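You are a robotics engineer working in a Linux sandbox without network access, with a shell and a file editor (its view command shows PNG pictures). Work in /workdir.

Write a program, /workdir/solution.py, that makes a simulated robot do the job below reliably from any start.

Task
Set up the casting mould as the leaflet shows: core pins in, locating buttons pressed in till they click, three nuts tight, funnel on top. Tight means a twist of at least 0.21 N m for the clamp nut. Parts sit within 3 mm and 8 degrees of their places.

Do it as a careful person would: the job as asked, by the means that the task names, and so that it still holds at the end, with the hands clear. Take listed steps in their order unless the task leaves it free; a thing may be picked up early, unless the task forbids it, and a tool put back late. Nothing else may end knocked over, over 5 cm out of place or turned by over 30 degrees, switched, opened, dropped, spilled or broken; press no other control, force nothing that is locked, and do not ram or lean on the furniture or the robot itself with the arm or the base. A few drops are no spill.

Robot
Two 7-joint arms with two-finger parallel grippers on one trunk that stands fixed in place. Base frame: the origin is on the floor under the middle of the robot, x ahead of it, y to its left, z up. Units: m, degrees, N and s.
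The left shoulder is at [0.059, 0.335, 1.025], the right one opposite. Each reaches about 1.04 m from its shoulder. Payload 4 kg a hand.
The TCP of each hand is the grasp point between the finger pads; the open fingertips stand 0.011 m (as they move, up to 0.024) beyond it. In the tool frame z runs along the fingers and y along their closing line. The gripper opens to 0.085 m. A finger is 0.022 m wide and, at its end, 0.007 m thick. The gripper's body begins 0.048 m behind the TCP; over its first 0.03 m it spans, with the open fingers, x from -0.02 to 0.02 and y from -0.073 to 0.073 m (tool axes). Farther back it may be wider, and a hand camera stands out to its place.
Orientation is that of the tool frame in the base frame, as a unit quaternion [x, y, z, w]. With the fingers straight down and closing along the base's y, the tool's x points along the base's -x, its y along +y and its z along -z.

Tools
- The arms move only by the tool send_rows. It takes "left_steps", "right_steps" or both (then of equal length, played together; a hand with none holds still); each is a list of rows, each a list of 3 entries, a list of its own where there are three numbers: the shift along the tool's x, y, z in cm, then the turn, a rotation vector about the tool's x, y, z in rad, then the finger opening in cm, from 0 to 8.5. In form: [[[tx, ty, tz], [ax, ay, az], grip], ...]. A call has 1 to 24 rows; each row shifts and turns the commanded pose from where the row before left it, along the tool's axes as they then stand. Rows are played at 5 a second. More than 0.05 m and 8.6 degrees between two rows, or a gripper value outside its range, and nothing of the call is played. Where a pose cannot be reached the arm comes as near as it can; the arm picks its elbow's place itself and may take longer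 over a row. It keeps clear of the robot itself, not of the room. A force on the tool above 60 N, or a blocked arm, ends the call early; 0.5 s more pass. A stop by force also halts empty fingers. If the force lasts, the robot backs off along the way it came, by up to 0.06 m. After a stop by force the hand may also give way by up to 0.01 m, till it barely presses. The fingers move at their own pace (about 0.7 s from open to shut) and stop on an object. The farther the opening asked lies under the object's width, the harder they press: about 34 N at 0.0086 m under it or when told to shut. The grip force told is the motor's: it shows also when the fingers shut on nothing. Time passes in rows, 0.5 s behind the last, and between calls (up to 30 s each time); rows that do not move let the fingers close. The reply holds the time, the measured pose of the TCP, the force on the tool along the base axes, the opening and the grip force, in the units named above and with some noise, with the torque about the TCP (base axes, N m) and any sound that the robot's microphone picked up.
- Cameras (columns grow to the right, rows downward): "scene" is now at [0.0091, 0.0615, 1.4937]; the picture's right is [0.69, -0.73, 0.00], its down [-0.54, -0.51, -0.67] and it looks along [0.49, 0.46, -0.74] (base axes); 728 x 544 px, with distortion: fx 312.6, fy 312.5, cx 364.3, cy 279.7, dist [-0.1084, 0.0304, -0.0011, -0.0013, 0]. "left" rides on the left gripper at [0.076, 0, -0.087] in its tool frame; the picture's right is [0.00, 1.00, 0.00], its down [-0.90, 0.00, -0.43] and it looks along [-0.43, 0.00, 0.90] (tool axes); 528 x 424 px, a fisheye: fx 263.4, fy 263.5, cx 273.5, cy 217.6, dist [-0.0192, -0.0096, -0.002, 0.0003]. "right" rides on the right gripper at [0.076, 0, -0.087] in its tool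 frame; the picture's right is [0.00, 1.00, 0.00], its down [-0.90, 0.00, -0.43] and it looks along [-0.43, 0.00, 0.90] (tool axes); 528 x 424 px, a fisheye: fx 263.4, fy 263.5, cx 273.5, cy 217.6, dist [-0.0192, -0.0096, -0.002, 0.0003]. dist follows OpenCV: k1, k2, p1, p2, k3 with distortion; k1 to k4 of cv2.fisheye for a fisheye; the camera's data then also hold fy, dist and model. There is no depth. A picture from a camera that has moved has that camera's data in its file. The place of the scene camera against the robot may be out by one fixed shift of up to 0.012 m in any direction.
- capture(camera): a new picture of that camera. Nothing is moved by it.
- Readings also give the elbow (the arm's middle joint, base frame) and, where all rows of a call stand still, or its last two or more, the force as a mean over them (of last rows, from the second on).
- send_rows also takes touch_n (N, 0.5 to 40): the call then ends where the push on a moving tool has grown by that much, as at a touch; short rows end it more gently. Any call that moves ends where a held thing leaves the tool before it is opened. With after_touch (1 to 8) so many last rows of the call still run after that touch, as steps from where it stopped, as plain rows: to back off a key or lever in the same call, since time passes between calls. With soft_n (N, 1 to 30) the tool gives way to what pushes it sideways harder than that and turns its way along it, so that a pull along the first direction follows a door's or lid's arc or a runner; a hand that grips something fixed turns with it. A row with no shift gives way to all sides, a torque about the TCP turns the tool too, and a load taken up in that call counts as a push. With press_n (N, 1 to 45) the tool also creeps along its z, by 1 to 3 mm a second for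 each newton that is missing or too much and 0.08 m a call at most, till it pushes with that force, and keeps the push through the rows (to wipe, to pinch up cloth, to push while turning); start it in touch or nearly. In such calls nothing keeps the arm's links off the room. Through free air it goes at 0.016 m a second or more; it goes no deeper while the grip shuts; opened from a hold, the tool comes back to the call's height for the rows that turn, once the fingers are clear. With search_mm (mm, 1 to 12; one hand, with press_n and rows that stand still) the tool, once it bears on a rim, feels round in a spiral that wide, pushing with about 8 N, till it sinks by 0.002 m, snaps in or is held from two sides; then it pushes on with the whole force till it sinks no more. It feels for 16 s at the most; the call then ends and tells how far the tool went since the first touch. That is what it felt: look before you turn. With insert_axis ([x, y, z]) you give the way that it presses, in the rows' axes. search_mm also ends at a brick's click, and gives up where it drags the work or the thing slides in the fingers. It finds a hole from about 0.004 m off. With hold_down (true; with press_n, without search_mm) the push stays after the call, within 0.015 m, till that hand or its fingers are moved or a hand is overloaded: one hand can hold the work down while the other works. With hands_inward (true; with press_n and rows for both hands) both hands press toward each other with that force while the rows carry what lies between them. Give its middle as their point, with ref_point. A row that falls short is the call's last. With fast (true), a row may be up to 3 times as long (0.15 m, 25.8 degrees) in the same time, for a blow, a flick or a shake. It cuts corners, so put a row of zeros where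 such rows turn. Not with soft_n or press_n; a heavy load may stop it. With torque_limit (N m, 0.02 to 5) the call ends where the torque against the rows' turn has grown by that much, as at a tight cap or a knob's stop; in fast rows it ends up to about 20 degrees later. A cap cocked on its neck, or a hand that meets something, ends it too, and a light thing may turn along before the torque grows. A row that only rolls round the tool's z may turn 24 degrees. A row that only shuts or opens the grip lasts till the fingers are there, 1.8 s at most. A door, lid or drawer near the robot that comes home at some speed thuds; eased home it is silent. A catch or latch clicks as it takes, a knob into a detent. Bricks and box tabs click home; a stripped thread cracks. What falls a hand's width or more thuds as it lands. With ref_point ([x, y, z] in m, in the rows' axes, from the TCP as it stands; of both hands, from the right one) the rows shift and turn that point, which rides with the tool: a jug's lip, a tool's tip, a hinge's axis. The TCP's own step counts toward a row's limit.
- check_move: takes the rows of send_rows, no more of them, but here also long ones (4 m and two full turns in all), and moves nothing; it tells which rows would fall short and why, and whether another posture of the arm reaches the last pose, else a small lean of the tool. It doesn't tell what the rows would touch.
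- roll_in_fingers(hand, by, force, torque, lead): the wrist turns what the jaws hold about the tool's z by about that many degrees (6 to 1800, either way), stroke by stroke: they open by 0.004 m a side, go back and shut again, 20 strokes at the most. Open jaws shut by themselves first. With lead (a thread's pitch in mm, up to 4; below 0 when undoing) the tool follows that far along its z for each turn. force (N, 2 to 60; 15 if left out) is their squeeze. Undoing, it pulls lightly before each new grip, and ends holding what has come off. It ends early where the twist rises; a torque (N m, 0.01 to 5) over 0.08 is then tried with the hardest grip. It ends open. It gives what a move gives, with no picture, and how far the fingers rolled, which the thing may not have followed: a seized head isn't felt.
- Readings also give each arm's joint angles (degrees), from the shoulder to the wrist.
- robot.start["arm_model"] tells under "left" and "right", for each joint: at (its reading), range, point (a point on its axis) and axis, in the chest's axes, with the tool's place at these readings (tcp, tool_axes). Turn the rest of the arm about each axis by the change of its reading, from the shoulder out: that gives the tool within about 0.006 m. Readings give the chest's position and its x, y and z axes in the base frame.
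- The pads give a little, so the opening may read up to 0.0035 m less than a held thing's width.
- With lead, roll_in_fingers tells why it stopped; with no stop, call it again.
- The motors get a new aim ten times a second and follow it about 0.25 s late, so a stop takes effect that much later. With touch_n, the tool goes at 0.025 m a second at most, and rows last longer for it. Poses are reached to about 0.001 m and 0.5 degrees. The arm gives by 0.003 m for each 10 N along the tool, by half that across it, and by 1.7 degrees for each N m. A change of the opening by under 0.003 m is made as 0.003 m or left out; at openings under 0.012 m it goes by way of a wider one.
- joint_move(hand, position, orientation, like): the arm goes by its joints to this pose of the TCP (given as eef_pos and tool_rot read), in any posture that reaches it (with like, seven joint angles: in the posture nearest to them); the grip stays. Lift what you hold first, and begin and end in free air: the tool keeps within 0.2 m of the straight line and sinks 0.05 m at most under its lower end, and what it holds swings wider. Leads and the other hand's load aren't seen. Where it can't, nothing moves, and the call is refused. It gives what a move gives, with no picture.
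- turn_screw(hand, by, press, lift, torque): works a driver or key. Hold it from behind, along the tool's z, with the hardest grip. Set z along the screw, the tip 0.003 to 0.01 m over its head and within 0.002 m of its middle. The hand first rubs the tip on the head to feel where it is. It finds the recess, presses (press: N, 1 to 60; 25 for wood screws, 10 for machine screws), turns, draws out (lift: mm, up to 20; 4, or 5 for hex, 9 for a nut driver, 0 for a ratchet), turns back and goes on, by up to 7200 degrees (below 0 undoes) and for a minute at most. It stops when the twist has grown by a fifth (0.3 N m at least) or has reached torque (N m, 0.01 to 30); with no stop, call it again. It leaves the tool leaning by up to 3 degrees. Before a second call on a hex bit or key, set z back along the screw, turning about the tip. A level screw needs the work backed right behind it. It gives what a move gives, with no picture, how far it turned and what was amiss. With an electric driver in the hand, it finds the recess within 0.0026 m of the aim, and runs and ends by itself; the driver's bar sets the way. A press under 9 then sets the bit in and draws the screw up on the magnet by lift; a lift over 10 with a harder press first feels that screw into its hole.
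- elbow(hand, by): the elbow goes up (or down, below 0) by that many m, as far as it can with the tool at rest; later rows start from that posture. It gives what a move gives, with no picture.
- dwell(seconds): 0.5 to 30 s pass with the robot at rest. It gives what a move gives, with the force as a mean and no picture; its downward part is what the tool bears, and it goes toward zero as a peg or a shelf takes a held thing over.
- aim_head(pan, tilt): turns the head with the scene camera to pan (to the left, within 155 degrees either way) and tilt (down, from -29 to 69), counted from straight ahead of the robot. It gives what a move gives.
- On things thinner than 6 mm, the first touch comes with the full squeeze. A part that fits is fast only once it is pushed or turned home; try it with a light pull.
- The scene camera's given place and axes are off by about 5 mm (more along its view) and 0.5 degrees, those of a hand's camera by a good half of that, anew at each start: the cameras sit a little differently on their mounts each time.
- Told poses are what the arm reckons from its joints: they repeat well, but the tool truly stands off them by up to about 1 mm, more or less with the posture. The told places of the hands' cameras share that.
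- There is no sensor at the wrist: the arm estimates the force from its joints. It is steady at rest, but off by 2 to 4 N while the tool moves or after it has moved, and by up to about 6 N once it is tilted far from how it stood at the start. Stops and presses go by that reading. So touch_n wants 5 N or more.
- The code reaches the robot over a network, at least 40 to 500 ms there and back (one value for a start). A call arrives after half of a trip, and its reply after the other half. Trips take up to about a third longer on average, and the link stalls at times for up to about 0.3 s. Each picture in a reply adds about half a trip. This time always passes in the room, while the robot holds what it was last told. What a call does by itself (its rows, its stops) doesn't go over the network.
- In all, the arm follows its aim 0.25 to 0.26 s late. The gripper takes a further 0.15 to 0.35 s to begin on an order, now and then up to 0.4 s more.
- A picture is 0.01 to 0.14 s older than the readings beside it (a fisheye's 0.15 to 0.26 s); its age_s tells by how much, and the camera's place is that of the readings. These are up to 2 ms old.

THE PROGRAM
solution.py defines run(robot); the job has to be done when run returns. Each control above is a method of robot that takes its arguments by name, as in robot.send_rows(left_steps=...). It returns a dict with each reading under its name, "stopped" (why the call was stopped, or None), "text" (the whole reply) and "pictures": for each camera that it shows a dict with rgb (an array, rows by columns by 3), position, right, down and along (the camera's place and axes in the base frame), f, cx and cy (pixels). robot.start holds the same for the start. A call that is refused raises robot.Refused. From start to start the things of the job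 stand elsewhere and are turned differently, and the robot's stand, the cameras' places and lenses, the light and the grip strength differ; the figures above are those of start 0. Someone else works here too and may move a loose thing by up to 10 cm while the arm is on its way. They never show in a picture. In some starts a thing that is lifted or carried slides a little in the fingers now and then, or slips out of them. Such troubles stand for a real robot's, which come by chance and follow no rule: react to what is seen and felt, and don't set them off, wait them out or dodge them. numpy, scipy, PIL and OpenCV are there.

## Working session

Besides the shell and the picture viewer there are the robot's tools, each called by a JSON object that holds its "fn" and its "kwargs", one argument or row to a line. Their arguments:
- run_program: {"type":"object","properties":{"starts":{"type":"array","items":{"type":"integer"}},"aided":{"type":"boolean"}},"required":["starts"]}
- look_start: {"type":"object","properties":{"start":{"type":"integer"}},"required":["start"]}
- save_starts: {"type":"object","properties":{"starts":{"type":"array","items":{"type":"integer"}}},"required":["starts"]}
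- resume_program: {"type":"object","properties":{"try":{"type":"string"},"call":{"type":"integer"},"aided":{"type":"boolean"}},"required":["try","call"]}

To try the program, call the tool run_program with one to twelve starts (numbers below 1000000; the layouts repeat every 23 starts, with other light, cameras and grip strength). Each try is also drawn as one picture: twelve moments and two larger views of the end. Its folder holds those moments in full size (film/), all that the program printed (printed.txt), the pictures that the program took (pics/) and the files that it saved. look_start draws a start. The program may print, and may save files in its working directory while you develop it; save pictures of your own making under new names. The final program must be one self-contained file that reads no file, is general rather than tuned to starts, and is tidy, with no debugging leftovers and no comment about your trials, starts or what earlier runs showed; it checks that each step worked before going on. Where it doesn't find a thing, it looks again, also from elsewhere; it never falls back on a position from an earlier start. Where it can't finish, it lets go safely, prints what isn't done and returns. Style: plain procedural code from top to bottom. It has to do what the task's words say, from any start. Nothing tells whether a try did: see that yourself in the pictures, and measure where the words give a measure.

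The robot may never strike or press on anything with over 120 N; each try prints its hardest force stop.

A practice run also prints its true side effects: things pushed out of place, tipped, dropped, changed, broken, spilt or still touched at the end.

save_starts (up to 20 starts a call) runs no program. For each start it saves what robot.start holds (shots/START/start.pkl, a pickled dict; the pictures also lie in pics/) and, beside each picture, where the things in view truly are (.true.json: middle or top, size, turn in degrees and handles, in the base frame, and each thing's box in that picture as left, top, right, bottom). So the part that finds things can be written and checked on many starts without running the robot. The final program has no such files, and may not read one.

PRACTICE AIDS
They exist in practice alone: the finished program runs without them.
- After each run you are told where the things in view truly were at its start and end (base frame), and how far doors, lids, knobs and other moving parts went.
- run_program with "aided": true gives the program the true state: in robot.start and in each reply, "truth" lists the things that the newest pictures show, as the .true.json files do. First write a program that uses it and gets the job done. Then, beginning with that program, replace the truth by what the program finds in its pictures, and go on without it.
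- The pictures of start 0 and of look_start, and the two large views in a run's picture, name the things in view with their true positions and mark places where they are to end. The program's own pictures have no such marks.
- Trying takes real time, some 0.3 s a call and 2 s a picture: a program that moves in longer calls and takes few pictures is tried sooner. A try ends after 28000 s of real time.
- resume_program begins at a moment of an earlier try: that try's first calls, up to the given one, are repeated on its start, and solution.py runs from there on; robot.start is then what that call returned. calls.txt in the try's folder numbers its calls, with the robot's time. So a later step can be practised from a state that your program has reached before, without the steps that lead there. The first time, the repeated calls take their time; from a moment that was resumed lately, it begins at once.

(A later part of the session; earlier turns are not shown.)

```bash
cd /workdir && ls && wc -l src/*.py && cat mk.sh && cat src/10_base.py src/20_arm.py
```

```text
dev.py
devtail.py
e1.py
e10.py
e11.py
e12.py
e13.py
e14.py
e15.py
e2.py
e3.py
e4.py
e5.py
e6.py
e7.py
e8.py
e9.py
geo.py
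kin.py
mk.sh
mont.py
off.py
pics
rs.sh
runs
shots
solution.py
src
start0
t_a.py
t_b.py
t_c.py
t_cal.py
t_d.py
t_e.py
t_f.py
t_find.py
t_fit.py
t_g.py
t_h.py
t_i.py
t_ik.py
t_j.py
t_k.py
t_l.py
t_m.py
t_n.py
t_o.py
t_o2.py
t_p.py
t_plan.py
tab.py
v
   70 src/10_base.py
   43 src/20_arm.py
   98 src/30_room.py
   89 src/40_move.py
  172 src/50_camera.py
  124 src/60_shapes.py
  163 src/65_fit.py
  313 src/70_find.py
  152 src/75_look.py
  243 src/80_plan.py
   39 src/85_handle.py
 1506 total
#!/bin/bash
cat src/*.py "$@" > solution.py
"""Sets up the casting mould in the leaflet's order.

Lengths are in m and angles in degrees. A hand pose is [x, y, z, yaw, tilt]: the hand camera looks along
yaw, the fingers lean that way by tilt, and they always close along a level line.
"""
import heapq
from contextlib import suppress
from functools import lru_cache
from itertools import combinations, islice, product
from types import SimpleNamespace as Record

import cv2
import numpy as np
from scipy.spatial.transform import Rotation

HANDS = ("left", "right")
UP = np.array([0.0, 0.0, 1.0])
WIDE = 0.085
STEPS = {"lower": 1, "pin": 3, "button": 3, "upper": 1, "plate": 1, "nut": 3, "funnel": 1}

W = Record()  # the robot, its latest readings and all that is known of the bench


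class Trouble(Exception):
    """A step did not work; the caller looks again and retries."""


# ---------------------------------------------------------------- geometry

def wrap(angle, period=360.0):
    return (angle + period / 2) % period - period / 2


def heading(angle):
    a = np.radians(angle)
    return np.stack([np.cos(a), np.sin(a), np.zeros_like(a)], -1)


def bearing(v):
    return np.degrees(np.arctan2(v[1], v[0]))


def gap(a, b):
    return float(np.hypot(a[0] - b[0], a[1] - b[1]))


def unit(v):
    return v / (np.linalg.norm(v, axis=-1, keepdims=True) + 1e-12)


def turn_z(angle):
    c, s = np.cos(np.radians(angle)), np.sin(np.radians(angle))
    return np.array([[c, -s, 0], [s, c, 0], [0, 0, 1]])


def turn_y(angle):
    c, s = np.cos(np.radians(angle)), np.sin(np.radians(angle))
    return np.array([[c, 0, s], [0, 1, 0], [-s, 0, c]])


def turn_by(rotvec):
    return cv2.Rodrigues(np.array(rotvec, float))[0]


def tool_axes(pose):
    return turn_z(pose[3]) @ turn_y(180 - pose[4])


def shifted(pose, by):
    return np.r_[pose[:3] + by, pose[3:]]


# ---------------------------------------------------------------- the arm's reach

def read_arm(hand):
    """Link lengths, shoulder and joint signs from the robot's own model."""
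    model = W.robot.start["arm_model"][hand]
    points, axes = np.array(model["point"]), np.array(model["axis"])
    links = [UP, points[3] - points[1], points[5] - points[3], np.array(model["tcp"]) - points[5]]
    return Record(shoulder=np.r_[points[0, :2], points[1, 2]] + W.robot.start["chest position"],
                  lengths=[np.linalg.norm(link) for link in links[1:]],
                  signs=[np.sign(axes[2 * i] @ links[i]) for i in range(4)],
                  opening=WIDE, command=None, camera_fix=np.zeros(6), held=None)


def posture(hand, pose):
    """Joint angles, elbow and wrist with the elbow up, and how near the arm is to a limit (1 = at it)."""
    arm = W.arms[hand]
    upper, fore, tool = arm.lengths
    axes = tool_axes(pose)
    wrist = pose[:3] - tool * axes[:, 2]
    to_wrist = wrist - arm.shoulder
    span, level, swing = np.linalg.norm(to_wrist), np.hypot(*to_wrist[:2]), bearing(to_wrist)
    bend = np.arccos(np.clip((span ** 2 - upper ** 2 - fore ** 2) / (2 * upper * fore), -1, 1))
    lean = np.arctan2(level, to_wrist[2]) - np.arctan2(fore * np.sin(bend), upper + fore * np.cos(bend))
    lean, bend = np.degrees([lean, bend])
    elbow = arm.shoulder + upper * turn_z(swing) @ turn_y(lean)[:, 2]
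    m = turn_y(-lean - bend) @ turn_z(-swing) @ axes
    twist, nod = bearing(m[:, 2]), np.degrees(np.arccos(np.clip(m[2, 2], -1, 1)))
    roll = np.degrees(np.arctan2(-m[2, 1], m[2, 0]))
    s = arm.signs
    joints = np.array([s[0] * swing, lean, 0, bend, s[2] * twist, nod, s[3] * roll])
    strain = max(abs(span - 0.5) / 0.222, abs(nod - 66) / 47, abs(twist) / 115, abs(roll) / 164,
                 abs(swing) / 140, 0.19 / max(level, 0.01))
    return Record(joints=joints, elbow=elbow, wrist=wrist, strain=strain)


def unwound(hand, pose, roll=None):
    """The pose with its yaw in the full turn that has the wrist at about that roll, or well away from its stops."""
    if roll is None:
        roll = posture(hand, pose).joints[6]
    middle = bearing(pose[:3] - W.arms[hand].shoulder) + 180 - roll * W.arms[hand].signs[3]
    return np.r_[pose[:3], middle + wrap(pose[3] - middle), pose[4]]
```

```bash
cd /workdir && ls src && cat src/3*.py src/40_move.py
```

```text
10_base.py
20_arm.py
30_room.py
40_move.py
50_camera.py
60_shapes.py
65_fit.py
70_find.py
75_look.py
80_plan.py
85_handle.py


# ---------------------------------------------------------------- keeping clear of things

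def tip_reach(opening):
    """How far the fingertips stand beyond the TCP; they swing forward as they shut."""
    return np.sqrt(0.0575 ** 2 - (opening / 2 - 0.0057) ** 2) - 0.0332


@lru_cache(maxsize=None)
def hand_balls(opening):
    """The hand as balls [x, y, z, radius] in the tool frame; the first 48 are the two pads."""
    half, tip = opening * 500, tip_reach(opening) * 1000
    outer = 63 - 8 * (1 - opening / WIDE)
    finger = [(x, half + 3.5, tip - 3.5 - 4.4 * k, 3.5) for x in (-7.8, 0, 7.8) for k in range(8)]
    links = [(x, half + 8.5, tip - 11 - 6 * k, 5) for x in (-3, 3) for k in range(6)]
    links += [(x, half + y, tip - z, 7) for x in (-6.5, 6.5) for y, z in ((8, 44), (16, 47), (25, 50))]
    for s in np.linspace(0.17, 1, 6):
        links.append((0, (half + 25) * (1 - s) + outer * s, (tip - 50) * (1 - s) - (70 + half * 0.45) * s, 9))
        links += [(x, (half + 7.5) * (1 - s) + 13 * s, (tip - 48) * (1 - s) - 78 * s, 7) for x in (-12.5, 12.5)]
    links += [(0, 20, -70, 20), (0, 40, -86, 16), (-38, 8, -96, 16), (-38, 8, -112, 16), (50, 26, -155, 25)]
    body = [(0, 0, -68, 20), (80, 0, -98, 20), (55, 0, -112, 12), (50, 0, -155, 25)]
    body += [(x, y, -110, 14) for x, y, _ in 25 * heading(np.arange(0, 360, 45))]
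    body += [(0, 0, -z, 41 if z < 200 else 49) for z in range(135, 320, 30)]
    mirror = np.array([1, -1, 1, 1])
    return np.vstack([finger, finger * mirror, links, links * mirror, body]) / 1000


def post(centre, radius, top):
    return [centre[0], centre[1], 0, 0, 0, radius, top]


def block(centre, yaw, half_length, half_width, top):
    return [centre[0], centre[1], yaw, half_length, half_width, 0, top]


def distances(points, solids):
    """Distance from each point to the nearest of the upright solids made by post() and block()."""
    solids = np.asarray(solids)
    dx, dy = points[:, :1] - solids[:, 0], points[:, 1:2] - solids[:, 1]
    c, s = np.cos(np.radians(solids[:, 2])), np.sin(np.radians(solids[:, 2]))
    u, v = np.abs(dx * c + dy * s) - solids[:, 3], np.abs(dy * c - dx * s) - solids[:, 4]
    side = np.hypot(np.maximum(u, 0), np.maximum(v, 0)) + np.minimum(np.maximum(u, v), 0) - solids[:, 5]
    above = points[:, 2:] - solids[:, 6]
    return (np.hypot(np.maximum(side, 0), np.maximum(above, 0)) + np.minimum(np.maximum(side, above), 0)).min(1)


def clearance(hand, pose, balls, solids):
    """Least distance of hand, load and forearm from the solids; -1 if the pose is out of reach."""
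    arm = posture(hand, pose)
    if arm.strain > 1:
        return -1.0
    forearm = np.linspace(arm.wrist, arm.elbow, 5)
    points = np.vstack([balls[:, :3] @ tool_axes(pose).T + pose[:3], forearm])
    return float((distances(points, solids) - np.r_[balls[:, 3], [0.06] * 5]).min())


def effort(a, b):
    return np.linalg.norm(a[:3] - b[:3]) + 0.0012 * abs(a[3] - b[3]) + 0.002 * abs(a[4] - b[4])


def find_way(hand, start, goal, balls, solids, margin=0.012):
    """The shortest chain of straight moves that stays in reach and clear, or None."""
    shoulder = W.arms[hand].shoulder
    nodes = [start, goal]
    tilts = {start[4], goal[4]} | (set() if W.arms[hand].held else {0.0})
    for end in (start, goal):
        inward = heading(bearing(shoulder - end[:3]))
        for lift in (0.0, 0.03, 0.07, 0.12, 0.2, 0.3):
            for pull in (-0.1, 0.0, 0.04, 0.1, 0.22):
                nodes += [np.r_[end[:3] + lift * UP + pull * inward, end[3], tilt] for tilt in tilts]
    nodes = nodes[:2] + [n for n in nodes[2:] if clearance(hand, n, balls, solids) > margin]
    ends = [(end, clearance(hand, end, balls, solids)) for end in (start, goal)]

    def free(a, b):
        count = int(effort(a, b) / 0.012) + 2
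        for s in sorted(np.linspace(0, 1, count + 1)[1:-1], key=lambda s: abs(s - 0.5)):
            pose = a + s * (b - a)
            need = min([margin] + [room - 0.001 + 0.15 * effort(pose, end) for end, room in ends])
            if clearance(hand, pose, balls, solids) < need:
                return False
        return True

    ways, offers = {}, [(0.0, 0.0, 0, [])]
    for _ in range(1500):
        if not offers:
            break
        _, cost, i, before = heapq.heappop(offers)
        if i in ways or (before and not free(nodes[before[-1]], nodes[i])):
            continue
        ways[i] = before + [i]
        if i == 1:
            return [nodes[k] for k in ways[i][1:]]
        for k, node in enumerate(nodes):
            if k not in ways:
                total = cost + effort(nodes[i], node) + 0.03
                heapq.heappush(offers, (total + 1.3 * effort(node, goal), total, k, ways[i]))
    return None


# ---------------------------------------------------------------- moving

def call(control, **arguments):
    try:
        reply = getattr(W.robot, control)(**arguments)
    except W.robot.Refused as refusal:
        raise Trouble("%s was refused: %s" % (control, refusal))
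    W.now.update(reply)
    W.sounds += str(reply.get("heard", ""))
    return reply


def measured(hand):
    return np.array(W.now[hand + "_eef_pos"]), Rotation.from_quat(W.now[hand + "_tool_rot"]).as_matrix()


def width(hand):
    return W.now[hand + "_gripper_width"]


def where(hand):
    position, axes = measured(hand)
    yaw = bearing(axes[:, 1]) - 90
    tilt = np.degrees(np.arctan2(axes[:, 2] @ heading(yaw), -axes[2, 2]))
    return unwound(hand, np.r_[position, yaw, tilt], W.now[hand + "_joint angles"][6])


def rows_through(hand, poses, pace):
    """Rows that lead from the pose last commanded through the poses, pace metres a row at most."""
    position, axes = W.arms[hand].command
    last, rows = np.r_[position, where(hand)[3:]], []
    for pose in poses:
        step = pose - last
        count = int(max(np.linalg.norm(step[:3]) / pace, np.hypot(*step[3:]) / min(8.0, 330 * pace))) + 1
        for k in range(1, count + 1):
            then = last + step * k / count
            turn = Rotation.from_matrix(axes.T @ tool_axes(then)).as_rotvec()
            rows.append([(100 * axes.T @ (then[:3] - position)).tolist(), turn.tolist(), 100 * W.arms[hand].opening])
            position, axes = then[:3], tool_axes(then)
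        last = pose
    return rows


def follow(hand, poses, pace=0.04, **options):
    """Moves in straight lines through the poses. Tells why the move was stopped, if it was."""
    arm = W.arms[hand]
    rows = rows_through(hand, poses, pace) + [[[0, 0, 0], [0, 0, 0], 100 * arm.opening]] * 2
    stopped = None
    for first in range(0, len(rows), 24):
        stopped = call("send_rows", **{hand + "_steps": rows[first:first + 24]}, **options)["stopped"]
        if stopped:
            break
    arm.command = (poses[-1][:3], tool_axes(poses[-1]))
    position, axes = measured(hand)
    if stopped or np.linalg.norm(position - arm.command[0]) > 0.003 or np.abs(axes - arm.command[1]).max() > 0.03:
        arm.command = (position, axes)
    return stopped


def settle(hand, pose, within=0.00035):
    """Goes to the pose and trims away what the joints' friction leaves."""
    arm = W.arms[hand]
    follow(hand, [pose], pace=0.02)
    for _ in range(4):
        position, axes = measured(hand)
        if np.linalg.norm(position - pose[:3]) < within:
            break
        arm.command = (arm.command[0] + 0.8 * (position - pose[:3]), arm.command[1])
        follow(hand, [pose])


def set_opening(hand, opening):
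    W.arms[hand].opening = opening
    call("send_rows", **{hand + "_steps": [[[0, 0, 0], [0, 0, 0], 100 * opening]]})


def swing_to(hand, pose):
    """Moves by the joints, into the elbow-up posture that the plans assume."""
    call("joint_move", hand=hand, position=pose[:3].tolist(), like=posture(hand, pose).joints.tolist(),
         orientation=Rotation.from_matrix(tool_axes(pose)).as_quat().tolist())
    W.arms[hand].command = measured(hand)


def rest_pose(hand):
    side = 1 if hand == "left" else -1
    place = W.arms[hand].shoulder + 0.36 * heading(40 * side) + 0.2 * UP
    return unwound(hand, np.r_[place, -10 * side, 0])
```

```bash
cd /workdir && cat src/50_camera.py src/60_shapes.py
```

```text
# ---------------------------------------------------------------- cameras

def make_view(picture, hand=None, tool=None, opening=WIDE):
    """A picture with its lens and place; the pixels that the hand or the lens' rim hide are marked."""
    view = Record(hand=hand, lens=picture, rgb=picture["rgb"].astype(np.float32), channels={}, tool=tool,
                  told=(np.array(picture["position"], float),
                        np.array([picture["right"], picture["down"], picture["along"]], float).T))
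    usable = np.ones(view.rgb.shape[:2], np.uint8)
    if hand:
        rows, columns = np.indices(usable.shape)
        usable[np.hypot(columns - columns.mean(), rows - rows.mean()) > 0.5 * usable.shape[1]] = 0
        balls = hand_balls(opening)
        balls = balls[balls[:, 2] > -0.09]
        centres = balls[:, :3] @ tool[1].T + tool[0]
        sizes = 1.1 * picture["f"] * balls[:, 3] / np.linalg.norm(centres - eye(view)[0], axis=1)
        for pixel, size in zip(project(view, centres), sizes):
            cv2.circle(usable, (round(pixel[0]), round(pixel[1])), round(size) + 3, 0, -1)
    usable[:2] = usable[-2:] = usable[:, :2] = usable[:, -2:] = 0
    view.usable = usable
    return view


def capture(hand):
    """A picture from a hand's camera, once the arm has come to rest."""
    call("dwell", seconds=0.5)
    return make_view(W.robot.capture(camera=hand)["pictures"][hand], hand, measured(hand), width(hand))


def eye(view, fix=None):
    """Place and axes of the camera, with the error of its mount taken out."""
    position, axes = view.told
    if fix is None and view.hand:
        fix = W.arms[view.hand].camera_fix
    return view.told if fix is None else (position + axes @ fix[:3], axes @ turn_by(fix[3:6]))


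def lens_radius(lens, angle):
    """Distance from the picture's middle, in focal lengths, of a ray at this angle to the axis."""
    k = lens["dist"]
    if lens["model"] == "fisheye":
        return angle * np.polyval([k[3], k[2], k[1], k[0], 1], angle ** 2)
    slope = np.tan(np.minimum(angle, 1.3))
    return slope * np.polyval([k[4], k[1], k[0], 1], slope ** 2)


def project(view, points):
    position, axes = eye(view)
    local = (points - position) @ axes
    aside = np.hypot(local[..., 0], local[..., 1]) + 1e-12
    lens = view.lens
    scale = lens_radius(lens, np.minimum(np.arctan2(aside, local[..., 2]), 1.5)) / aside
    return local[..., :2] * scale[..., None] * [lens["f"], lens["fy"]] + [lens["cx"], lens["cy"]]


def on_level(view, pixels, z, fix=None):
    """Where the rays through the pixels meet the level plane at height z."""
    lens = view.lens
    flat = (pixels - np.array([lens["cx"], lens["cy"]])) / [lens["f"], lens["fy"]]
    angles = np.linspace(0, 1.25, 500)
    angle = np.interp(np.linalg.norm(flat, axis=-1), lens_radius(lens, angles), angles)[..., None]
    position, axes = eye(view, fix)
    ray = np.concatenate([unit(flat) * np.sin(angle), np.cos(angle)], -1) @ axes.T
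    return position + ray * ((z - position[2]) / np.minimum(ray[..., 2:], -1e-3))


def sample(image, pixels, method=cv2.INTER_LINEAR):
    return cv2.remap(image, pixels.astype(np.float32), None, method)


def level_grid(centre, z, half, step):
    offsets = np.arange(-half, half, step)
    x, y = np.meshgrid(centre[0] + offsets, centre[1] + offsets)
    return np.stack([x, y, np.full_like(x, z)], -1)


def from_above(view, grid):
    """The picture laid onto a level grid, and which of its cells the picture shows."""
    pixels = project(view, grid)
    return sample(view.rgb, pixels, cv2.INTER_CUBIC), sample(view.usable, pixels, cv2.INTER_NEAREST) > 0


def blur(image, sigma):
    return cv2.GaussianBlur(np.asarray(image, np.float32), (0, 0), sigma)


def balance(view):
    """Scales the colours so that the grey bench top reads 1 in each."""
    colours, shown = from_above(view, level_grid(W.middle, W.top, 0.25, 0.005))
    colours = colours[shown] if shown.sum() > 200 else view.rgb[view.usable > 0]
    greyish = colours[np.ptp(colours, axis=1) < 0.3 * colours.max(1)]
    typical = np.median(greyish.mean(1))
    view.rgb = view.rgb / np.median(greyish[np.abs(greyish.mean(1) - typical) < 0.3 * typical], axis=0)
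    view.rgb, view.channels = view.rgb.astype(np.float32), {}
    return view


def grain(view, grid, step):
    """The bench's fine pattern as seen from above, and where there is nothing but that pattern."""
    colours, shown = from_above(view, grid)
    light = np.log(np.maximum(colours.mean(2), 0.05))
    pattern = blur(light, 0.0008 / step) - blur(light, 0.004 / step)
    smooth = blur(colours, 0.002 / step)
    plain = shown & (np.abs(pattern) < 0.2) & (np.ptp(smooth, axis=2) < 0.17 * smooth.mean(2))
    plain &= (smooth.mean(2) > 0.55) & (smooth.mean(2) < 1.35)
    size = int(0.008 / step) | 1
    return pattern, cv2.erode(plain.astype(np.uint8), np.ones((size, size))) > 0


def match_grain(views, step, reach):
    """For pairs of views, each view's number with the pixels at which it shows the same bench spots as the other."""
    grid = level_grid(W.middle, W.top, 0.42, step)
    grains = [grain(view, grid, step) for view in views]
    half, slack, matches = 14, int(reach / step) + 1, []
    spots = range(half + slack, len(grid) - half - slack, 2 * half - 6)
    for i, j in combinations(range(len(views)), 2):
        (first, first_plain), (second, second_plain) = grains[i], grains[j]
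        pairs = []
        for row, column in product(spots, spots):
            patch = np.s_[row - half:row + half + 1, column - half:column + half + 1]
            if not (first_plain[patch].all() and second_plain[patch].mean() > 0.9):
                continue
            around = second[row - half - slack:row + half + slack + 1, column - half - slack:column + half + slack + 1]
            likeness = cv2.matchTemplate(around, first[patch], cv2.TM_CCOEFF_NORMED)
            _, best, _, (x, y) = cv2.minMaxLoc(likeness)
            if best > 0.5 and 0 < x < 2 * slack and 0 < y < 2 * slack:
                shift = [x + peak(*likeness[y, x - 1:x + 2]) - slack, y + peak(*likeness[y - 1:y + 2, x]) - slack, 0]
                pairs.append([grid[row, column], grid[row, column] + step * np.array(shift)])
        if pairs:
            pairs = np.array(pairs)
            matches.append([(i, project(views[i], pairs[:, 0])), (j, project(views[j], pairs[:, 1]))])
    return matches


def peak(before, at, after):
    """Offset of a parabola's top from the middle of three samples."""
    return np.clip(0.5 * (before - after) / np.minimum(before - 2 * at + after, -1e-9), -1, 1)


def calibrate(views, step, reach):
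    """Finds the bench's height and the cameras' mounting errors that make the views agree on the grain.

    The unknowns are the height, six for each camera's mount, and six for the small error of each view's pose.
    """
    rows, misses = [], []
    for pair in match_grain(views, step, reach):
        row, miss = np.zeros((pair[0][1].size, 13 + 6 * len(views))), 0
        for sign, (k, pixels) in zip((1, -1), pair):
            view, fix = views[k], W.arms[views[k].hand].camera_fix
            spots = [on_level(view, pixels, W.top + d[0], fix + d[1:])[:, :2].ravel() for d in 1e-5 * np.eye(8, 7)]
            slopes = sign * (np.array(spots[:7]) - spots[7]).T / 1e-5
            row[:, 0] += slopes[:, 0]
            for first in (1 + 6 * HANDS.index(view.hand), 13 + 6 * k):
                row[:, first:first + 6] += slopes[:, 1:]
            miss -= sign * spots[7]
        rows.append(row)
        misses.append(miss)
    if sum(map(len, misses)) < 50:
        raise Trouble("too little of the bench top is seen to set the cameras by")
    rows, misses = np.vstack(rows), np.concatenate(misses)
    spread = np.r_[0.005, np.tile(np.repeat([0.002, 0.004], 3), 2), np.tile(np.repeat([0.0004, 0.0008], 3), len(views))]
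    so_far = np.r_[0, W.arms["left"].camera_fix, W.arms["right"].camera_fix, np.zeros(6 * len(views))]
    change = np.zeros(len(spread))
    for scale in np.geomspace(reach, 0.25 * step, 8):
        trust = 1 / (scale ** 2 + (misses - rows @ change) ** 2)
        change = np.linalg.solve(rows.T @ (rows * trust[:, None]) + np.diag(spread ** -2),
                                 rows.T @ (trust * misses) - so_far * spread ** -2)
    W.top += change[0]
    W.arms["left"].camera_fix += change[1:7]
    W.arms["right"].camera_fix += change[7:13]
    return len(misses) // 2, np.median(np.abs(misses - rows @ change))


# ---------------------------------------------------------------- the parts' shapes

STUD_CIRCLE, BUTTON_CIRCLE, PIN_CIRCLE = 0.064, 0.039, 0.0358
TABLE_TOP, STUD_TOP, HALF, PLATE, RACK_TOP = 0.014, 0.074, 0.016, 0.008, 0.016
SUNK = {"pin": 0.009, "button": 0.007, "funnel": 0.014}  # how deep a part sits in its hole
LEAFLET_WIDTH, LEAFLET_HEIGHT, LEAFLET_DEPTH = 0.42, 0.265, 0.134
THIRDS = np.array([0.0, 120.0, 240.0])
RACK_HOLES = np.array([[x, y, RACK_TOP] for y in (-0.021, 0.021) for x in (-0.045, 0, 0.045)])


def wall(centre, radius, low, high, hole=False, sign=1, arc=(0, 360)):
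    """Points along an upright round wall: rows of x, y, low, high, outward x and y, sign of the contrast."""
    count = max(10, int(np.radians(arc[1] - arc[0]) * radius / 0.004))
    out = heading(arc[0] + (np.arange(count) + 0.5) * (arc[1] - arc[0]) / count)[:, :2]
    return np.c_[centre[:2] + radius * out, np.tile([low, high], (count, 1)), -out if hole else out, [sign] * count]


def straight_wall(start, end, low, high):
    """Like wall(), for a flat face that has the part on its left."""
    count = int(gap(start, end) / 0.004)
    out = unit(np.array([end[1] - start[1], start[0] - end[0]]))
    return np.c_[np.linspace(start[:2], end[:2], count), np.tile([low, high, *out, 1], (count, 1))]


def holes(circle, first, radius, z, sign=1):
    return [wall(circle * heading(a), radius, z, z, True, sign) for a in first + THIRDS]


def lathe(*profile, at=(0, 0, 0)):
    """A convex turned piece from (radius, height) pairs in mm, from the bottom up."""
    profile = [(0, profile[0][1]), *profile, (0, profile[-1][1])]
    return Record(at=np.array(at, float), profile=np.array(profile) / 1000)


def shape(channel, radius, height, walls=(), pieces=(), sign=1, contrast=0.1, period=120):
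    return Record(channel=channel, radius=radius, height=height, pieces=pieces, sign=sign, contrast=contrast,
                  period=period, walls=np.vstack(walls) if walls else np.zeros((0, 7)))


def plate_walls():
    walls = [wall(0 * UP, 0.0182, 0, PLATE, True)]
    for a in THIRDS:
        along, across = heading(a), 0.011 * heading(a + 90)
        walls += [wall(STUD_CIRCLE * along, 0.011, 0, PLATE, arc=(a - 90, a + 90)),
                  wall(STUD_CIRCLE * along, 0.0045, PLATE, PLATE, True),
                  wall(0 * UP, 0.031, 0, PLATE, arc=(a + 28, a + 92)),
                  straight_wall(0.033 * along - across, STUD_CIRCLE * along - across, 0, PLATE),
                  straight_wall(STUD_CIRCLE * along + across, 0.033 * along + across, 0, PLATE)]
    return walls


def rack_walls():
    corners = np.array([[1, 1], [-1, 1], [-1, -1], [1, -1], [1, 1]]) * [0.066, 0.036]
    return ([straight_wall(a, b, 0, RACK_TOP) for a, b in zip(corners, corners[1:])]
            + [wall(hole, 0.0047, RACK_TOP, RACK_TOP, True) for hole in RACK_HOLES])


def studs(lowest):
    return [lathe((4, 1000 * lowest), (4, 70), (3, 74), at=STUD_CIRCLE * heading(a)) for a in THIRDS]


SHAPES = {
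    "table": shape("light", 0.08, TABLE_TOP, [wall(0 * UP, 0.08, TABLE_TOP, TABLE_TOP, sign=0)], studs(0.016),
                   sign=0, contrast=0.05),
    "lower": shape("red", 0.075, HALF, [wall(0 * UP, 0.075, 0, HALF), wall(0 * UP, 0.0175, HALF, HALF, True),
                                        *holes(STUD_CIRCLE, 0, 0.0045, HALF), *holes(BUTTON_CIRCLE, 0, 0.0045, HALF),
                                        *holes(PIN_CIRCLE, 60, 0.0045, HALF)]),
    "upper": shape("dark", 0.075, HALF, [wall(0 * UP, 0.075, 0, HALF), wall(0 * UP, 0.0175, HALF, HALF, True, -1),
                                         *holes(STUD_CIRCLE, 0, 0.0045, HALF, -1),
                                         *holes(BUTTON_CIRCLE, 0, 0.0072, HALF, -1),
                                         *holes(PIN_CIRCLE, 60, 0.0072, HALF, -1)]),
    "plate": shape("blue", 0.075, PLATE, plate_walls()),
    "rack": shape("red", 0.077, RACK_TOP, rack_walls(), contrast=0.05, period=180),
    "funnel": shape("sharp", 0.027, 0.046, [wall(0 * UP, 0.0235, 0.046, 0.046, sign=0)],
                    [lathe((15, 0), (17, 3), (17, 14)), lathe((22, 14), (27, 22), (27, 46))], sign=0, contrast=0.03, period=0),
    "nut": shape("yellow", 0.015, 0.014, [wall(0 * UP, 0.0035, 0.014, 0.014, True)],
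                 [lathe((8, 0), (8, 5.5)), lathe((14.2, 5.5), (14.8, 6.1), (14.8, 13.4), (14.2, 14))], period=0),
    "pin": shape("yellow", 0.0065, 0.024, period=0,
                 pieces=[lathe((2.4, 0), (3.7, 2), (3.7, 8.5)), lathe((5, 8.5), (6, 9.3), (6, 18.5), (4.3, 23.8))]),
    "button": shape("sharp", 0.0065, 0.0196, sign=0, contrast=0.02, period=0,
                    pieces=[lathe((2.4, 0), (4.3, 2), (4.3, 7.1)), lathe((6.5, 7.1), (6.5, 16), (4, 19.6))]),
}


def part(kind, position, axes=None):
    """A part's origin is the middle of its underside, and its z points up when it stands as in the mould."""
    return Record(kind=kind, shape=SHAPES[kind], position=np.array(position, float),
                  axes=np.eye(3) if axes is None else axes, score=0.0, seated=kind == "table", failures=0)


def middle(thing):
    return thing.position + thing.axes[:, 2] * thing.shape.height / 2


def yaw_of(thing):
    return bearing(thing.axes[:, 0])


def lying(thing):
    return abs(thing.axes[2, 2]) < 0.7


def small(thing):
    return thing.shape.radius < 0.01


def those(kind):
    return [thing for thing in W.things if thing.kind == kind]


def the(kind):
    if not those(kind):
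        raise Trouble("the %s is not found" % kind)
    return those(kind)[0]


def others(*skip):
    return [thing for thing in W.things if not any(thing is other for other in skip)]


def mould():
    return [thing for thing in W.things if thing.seated]
```

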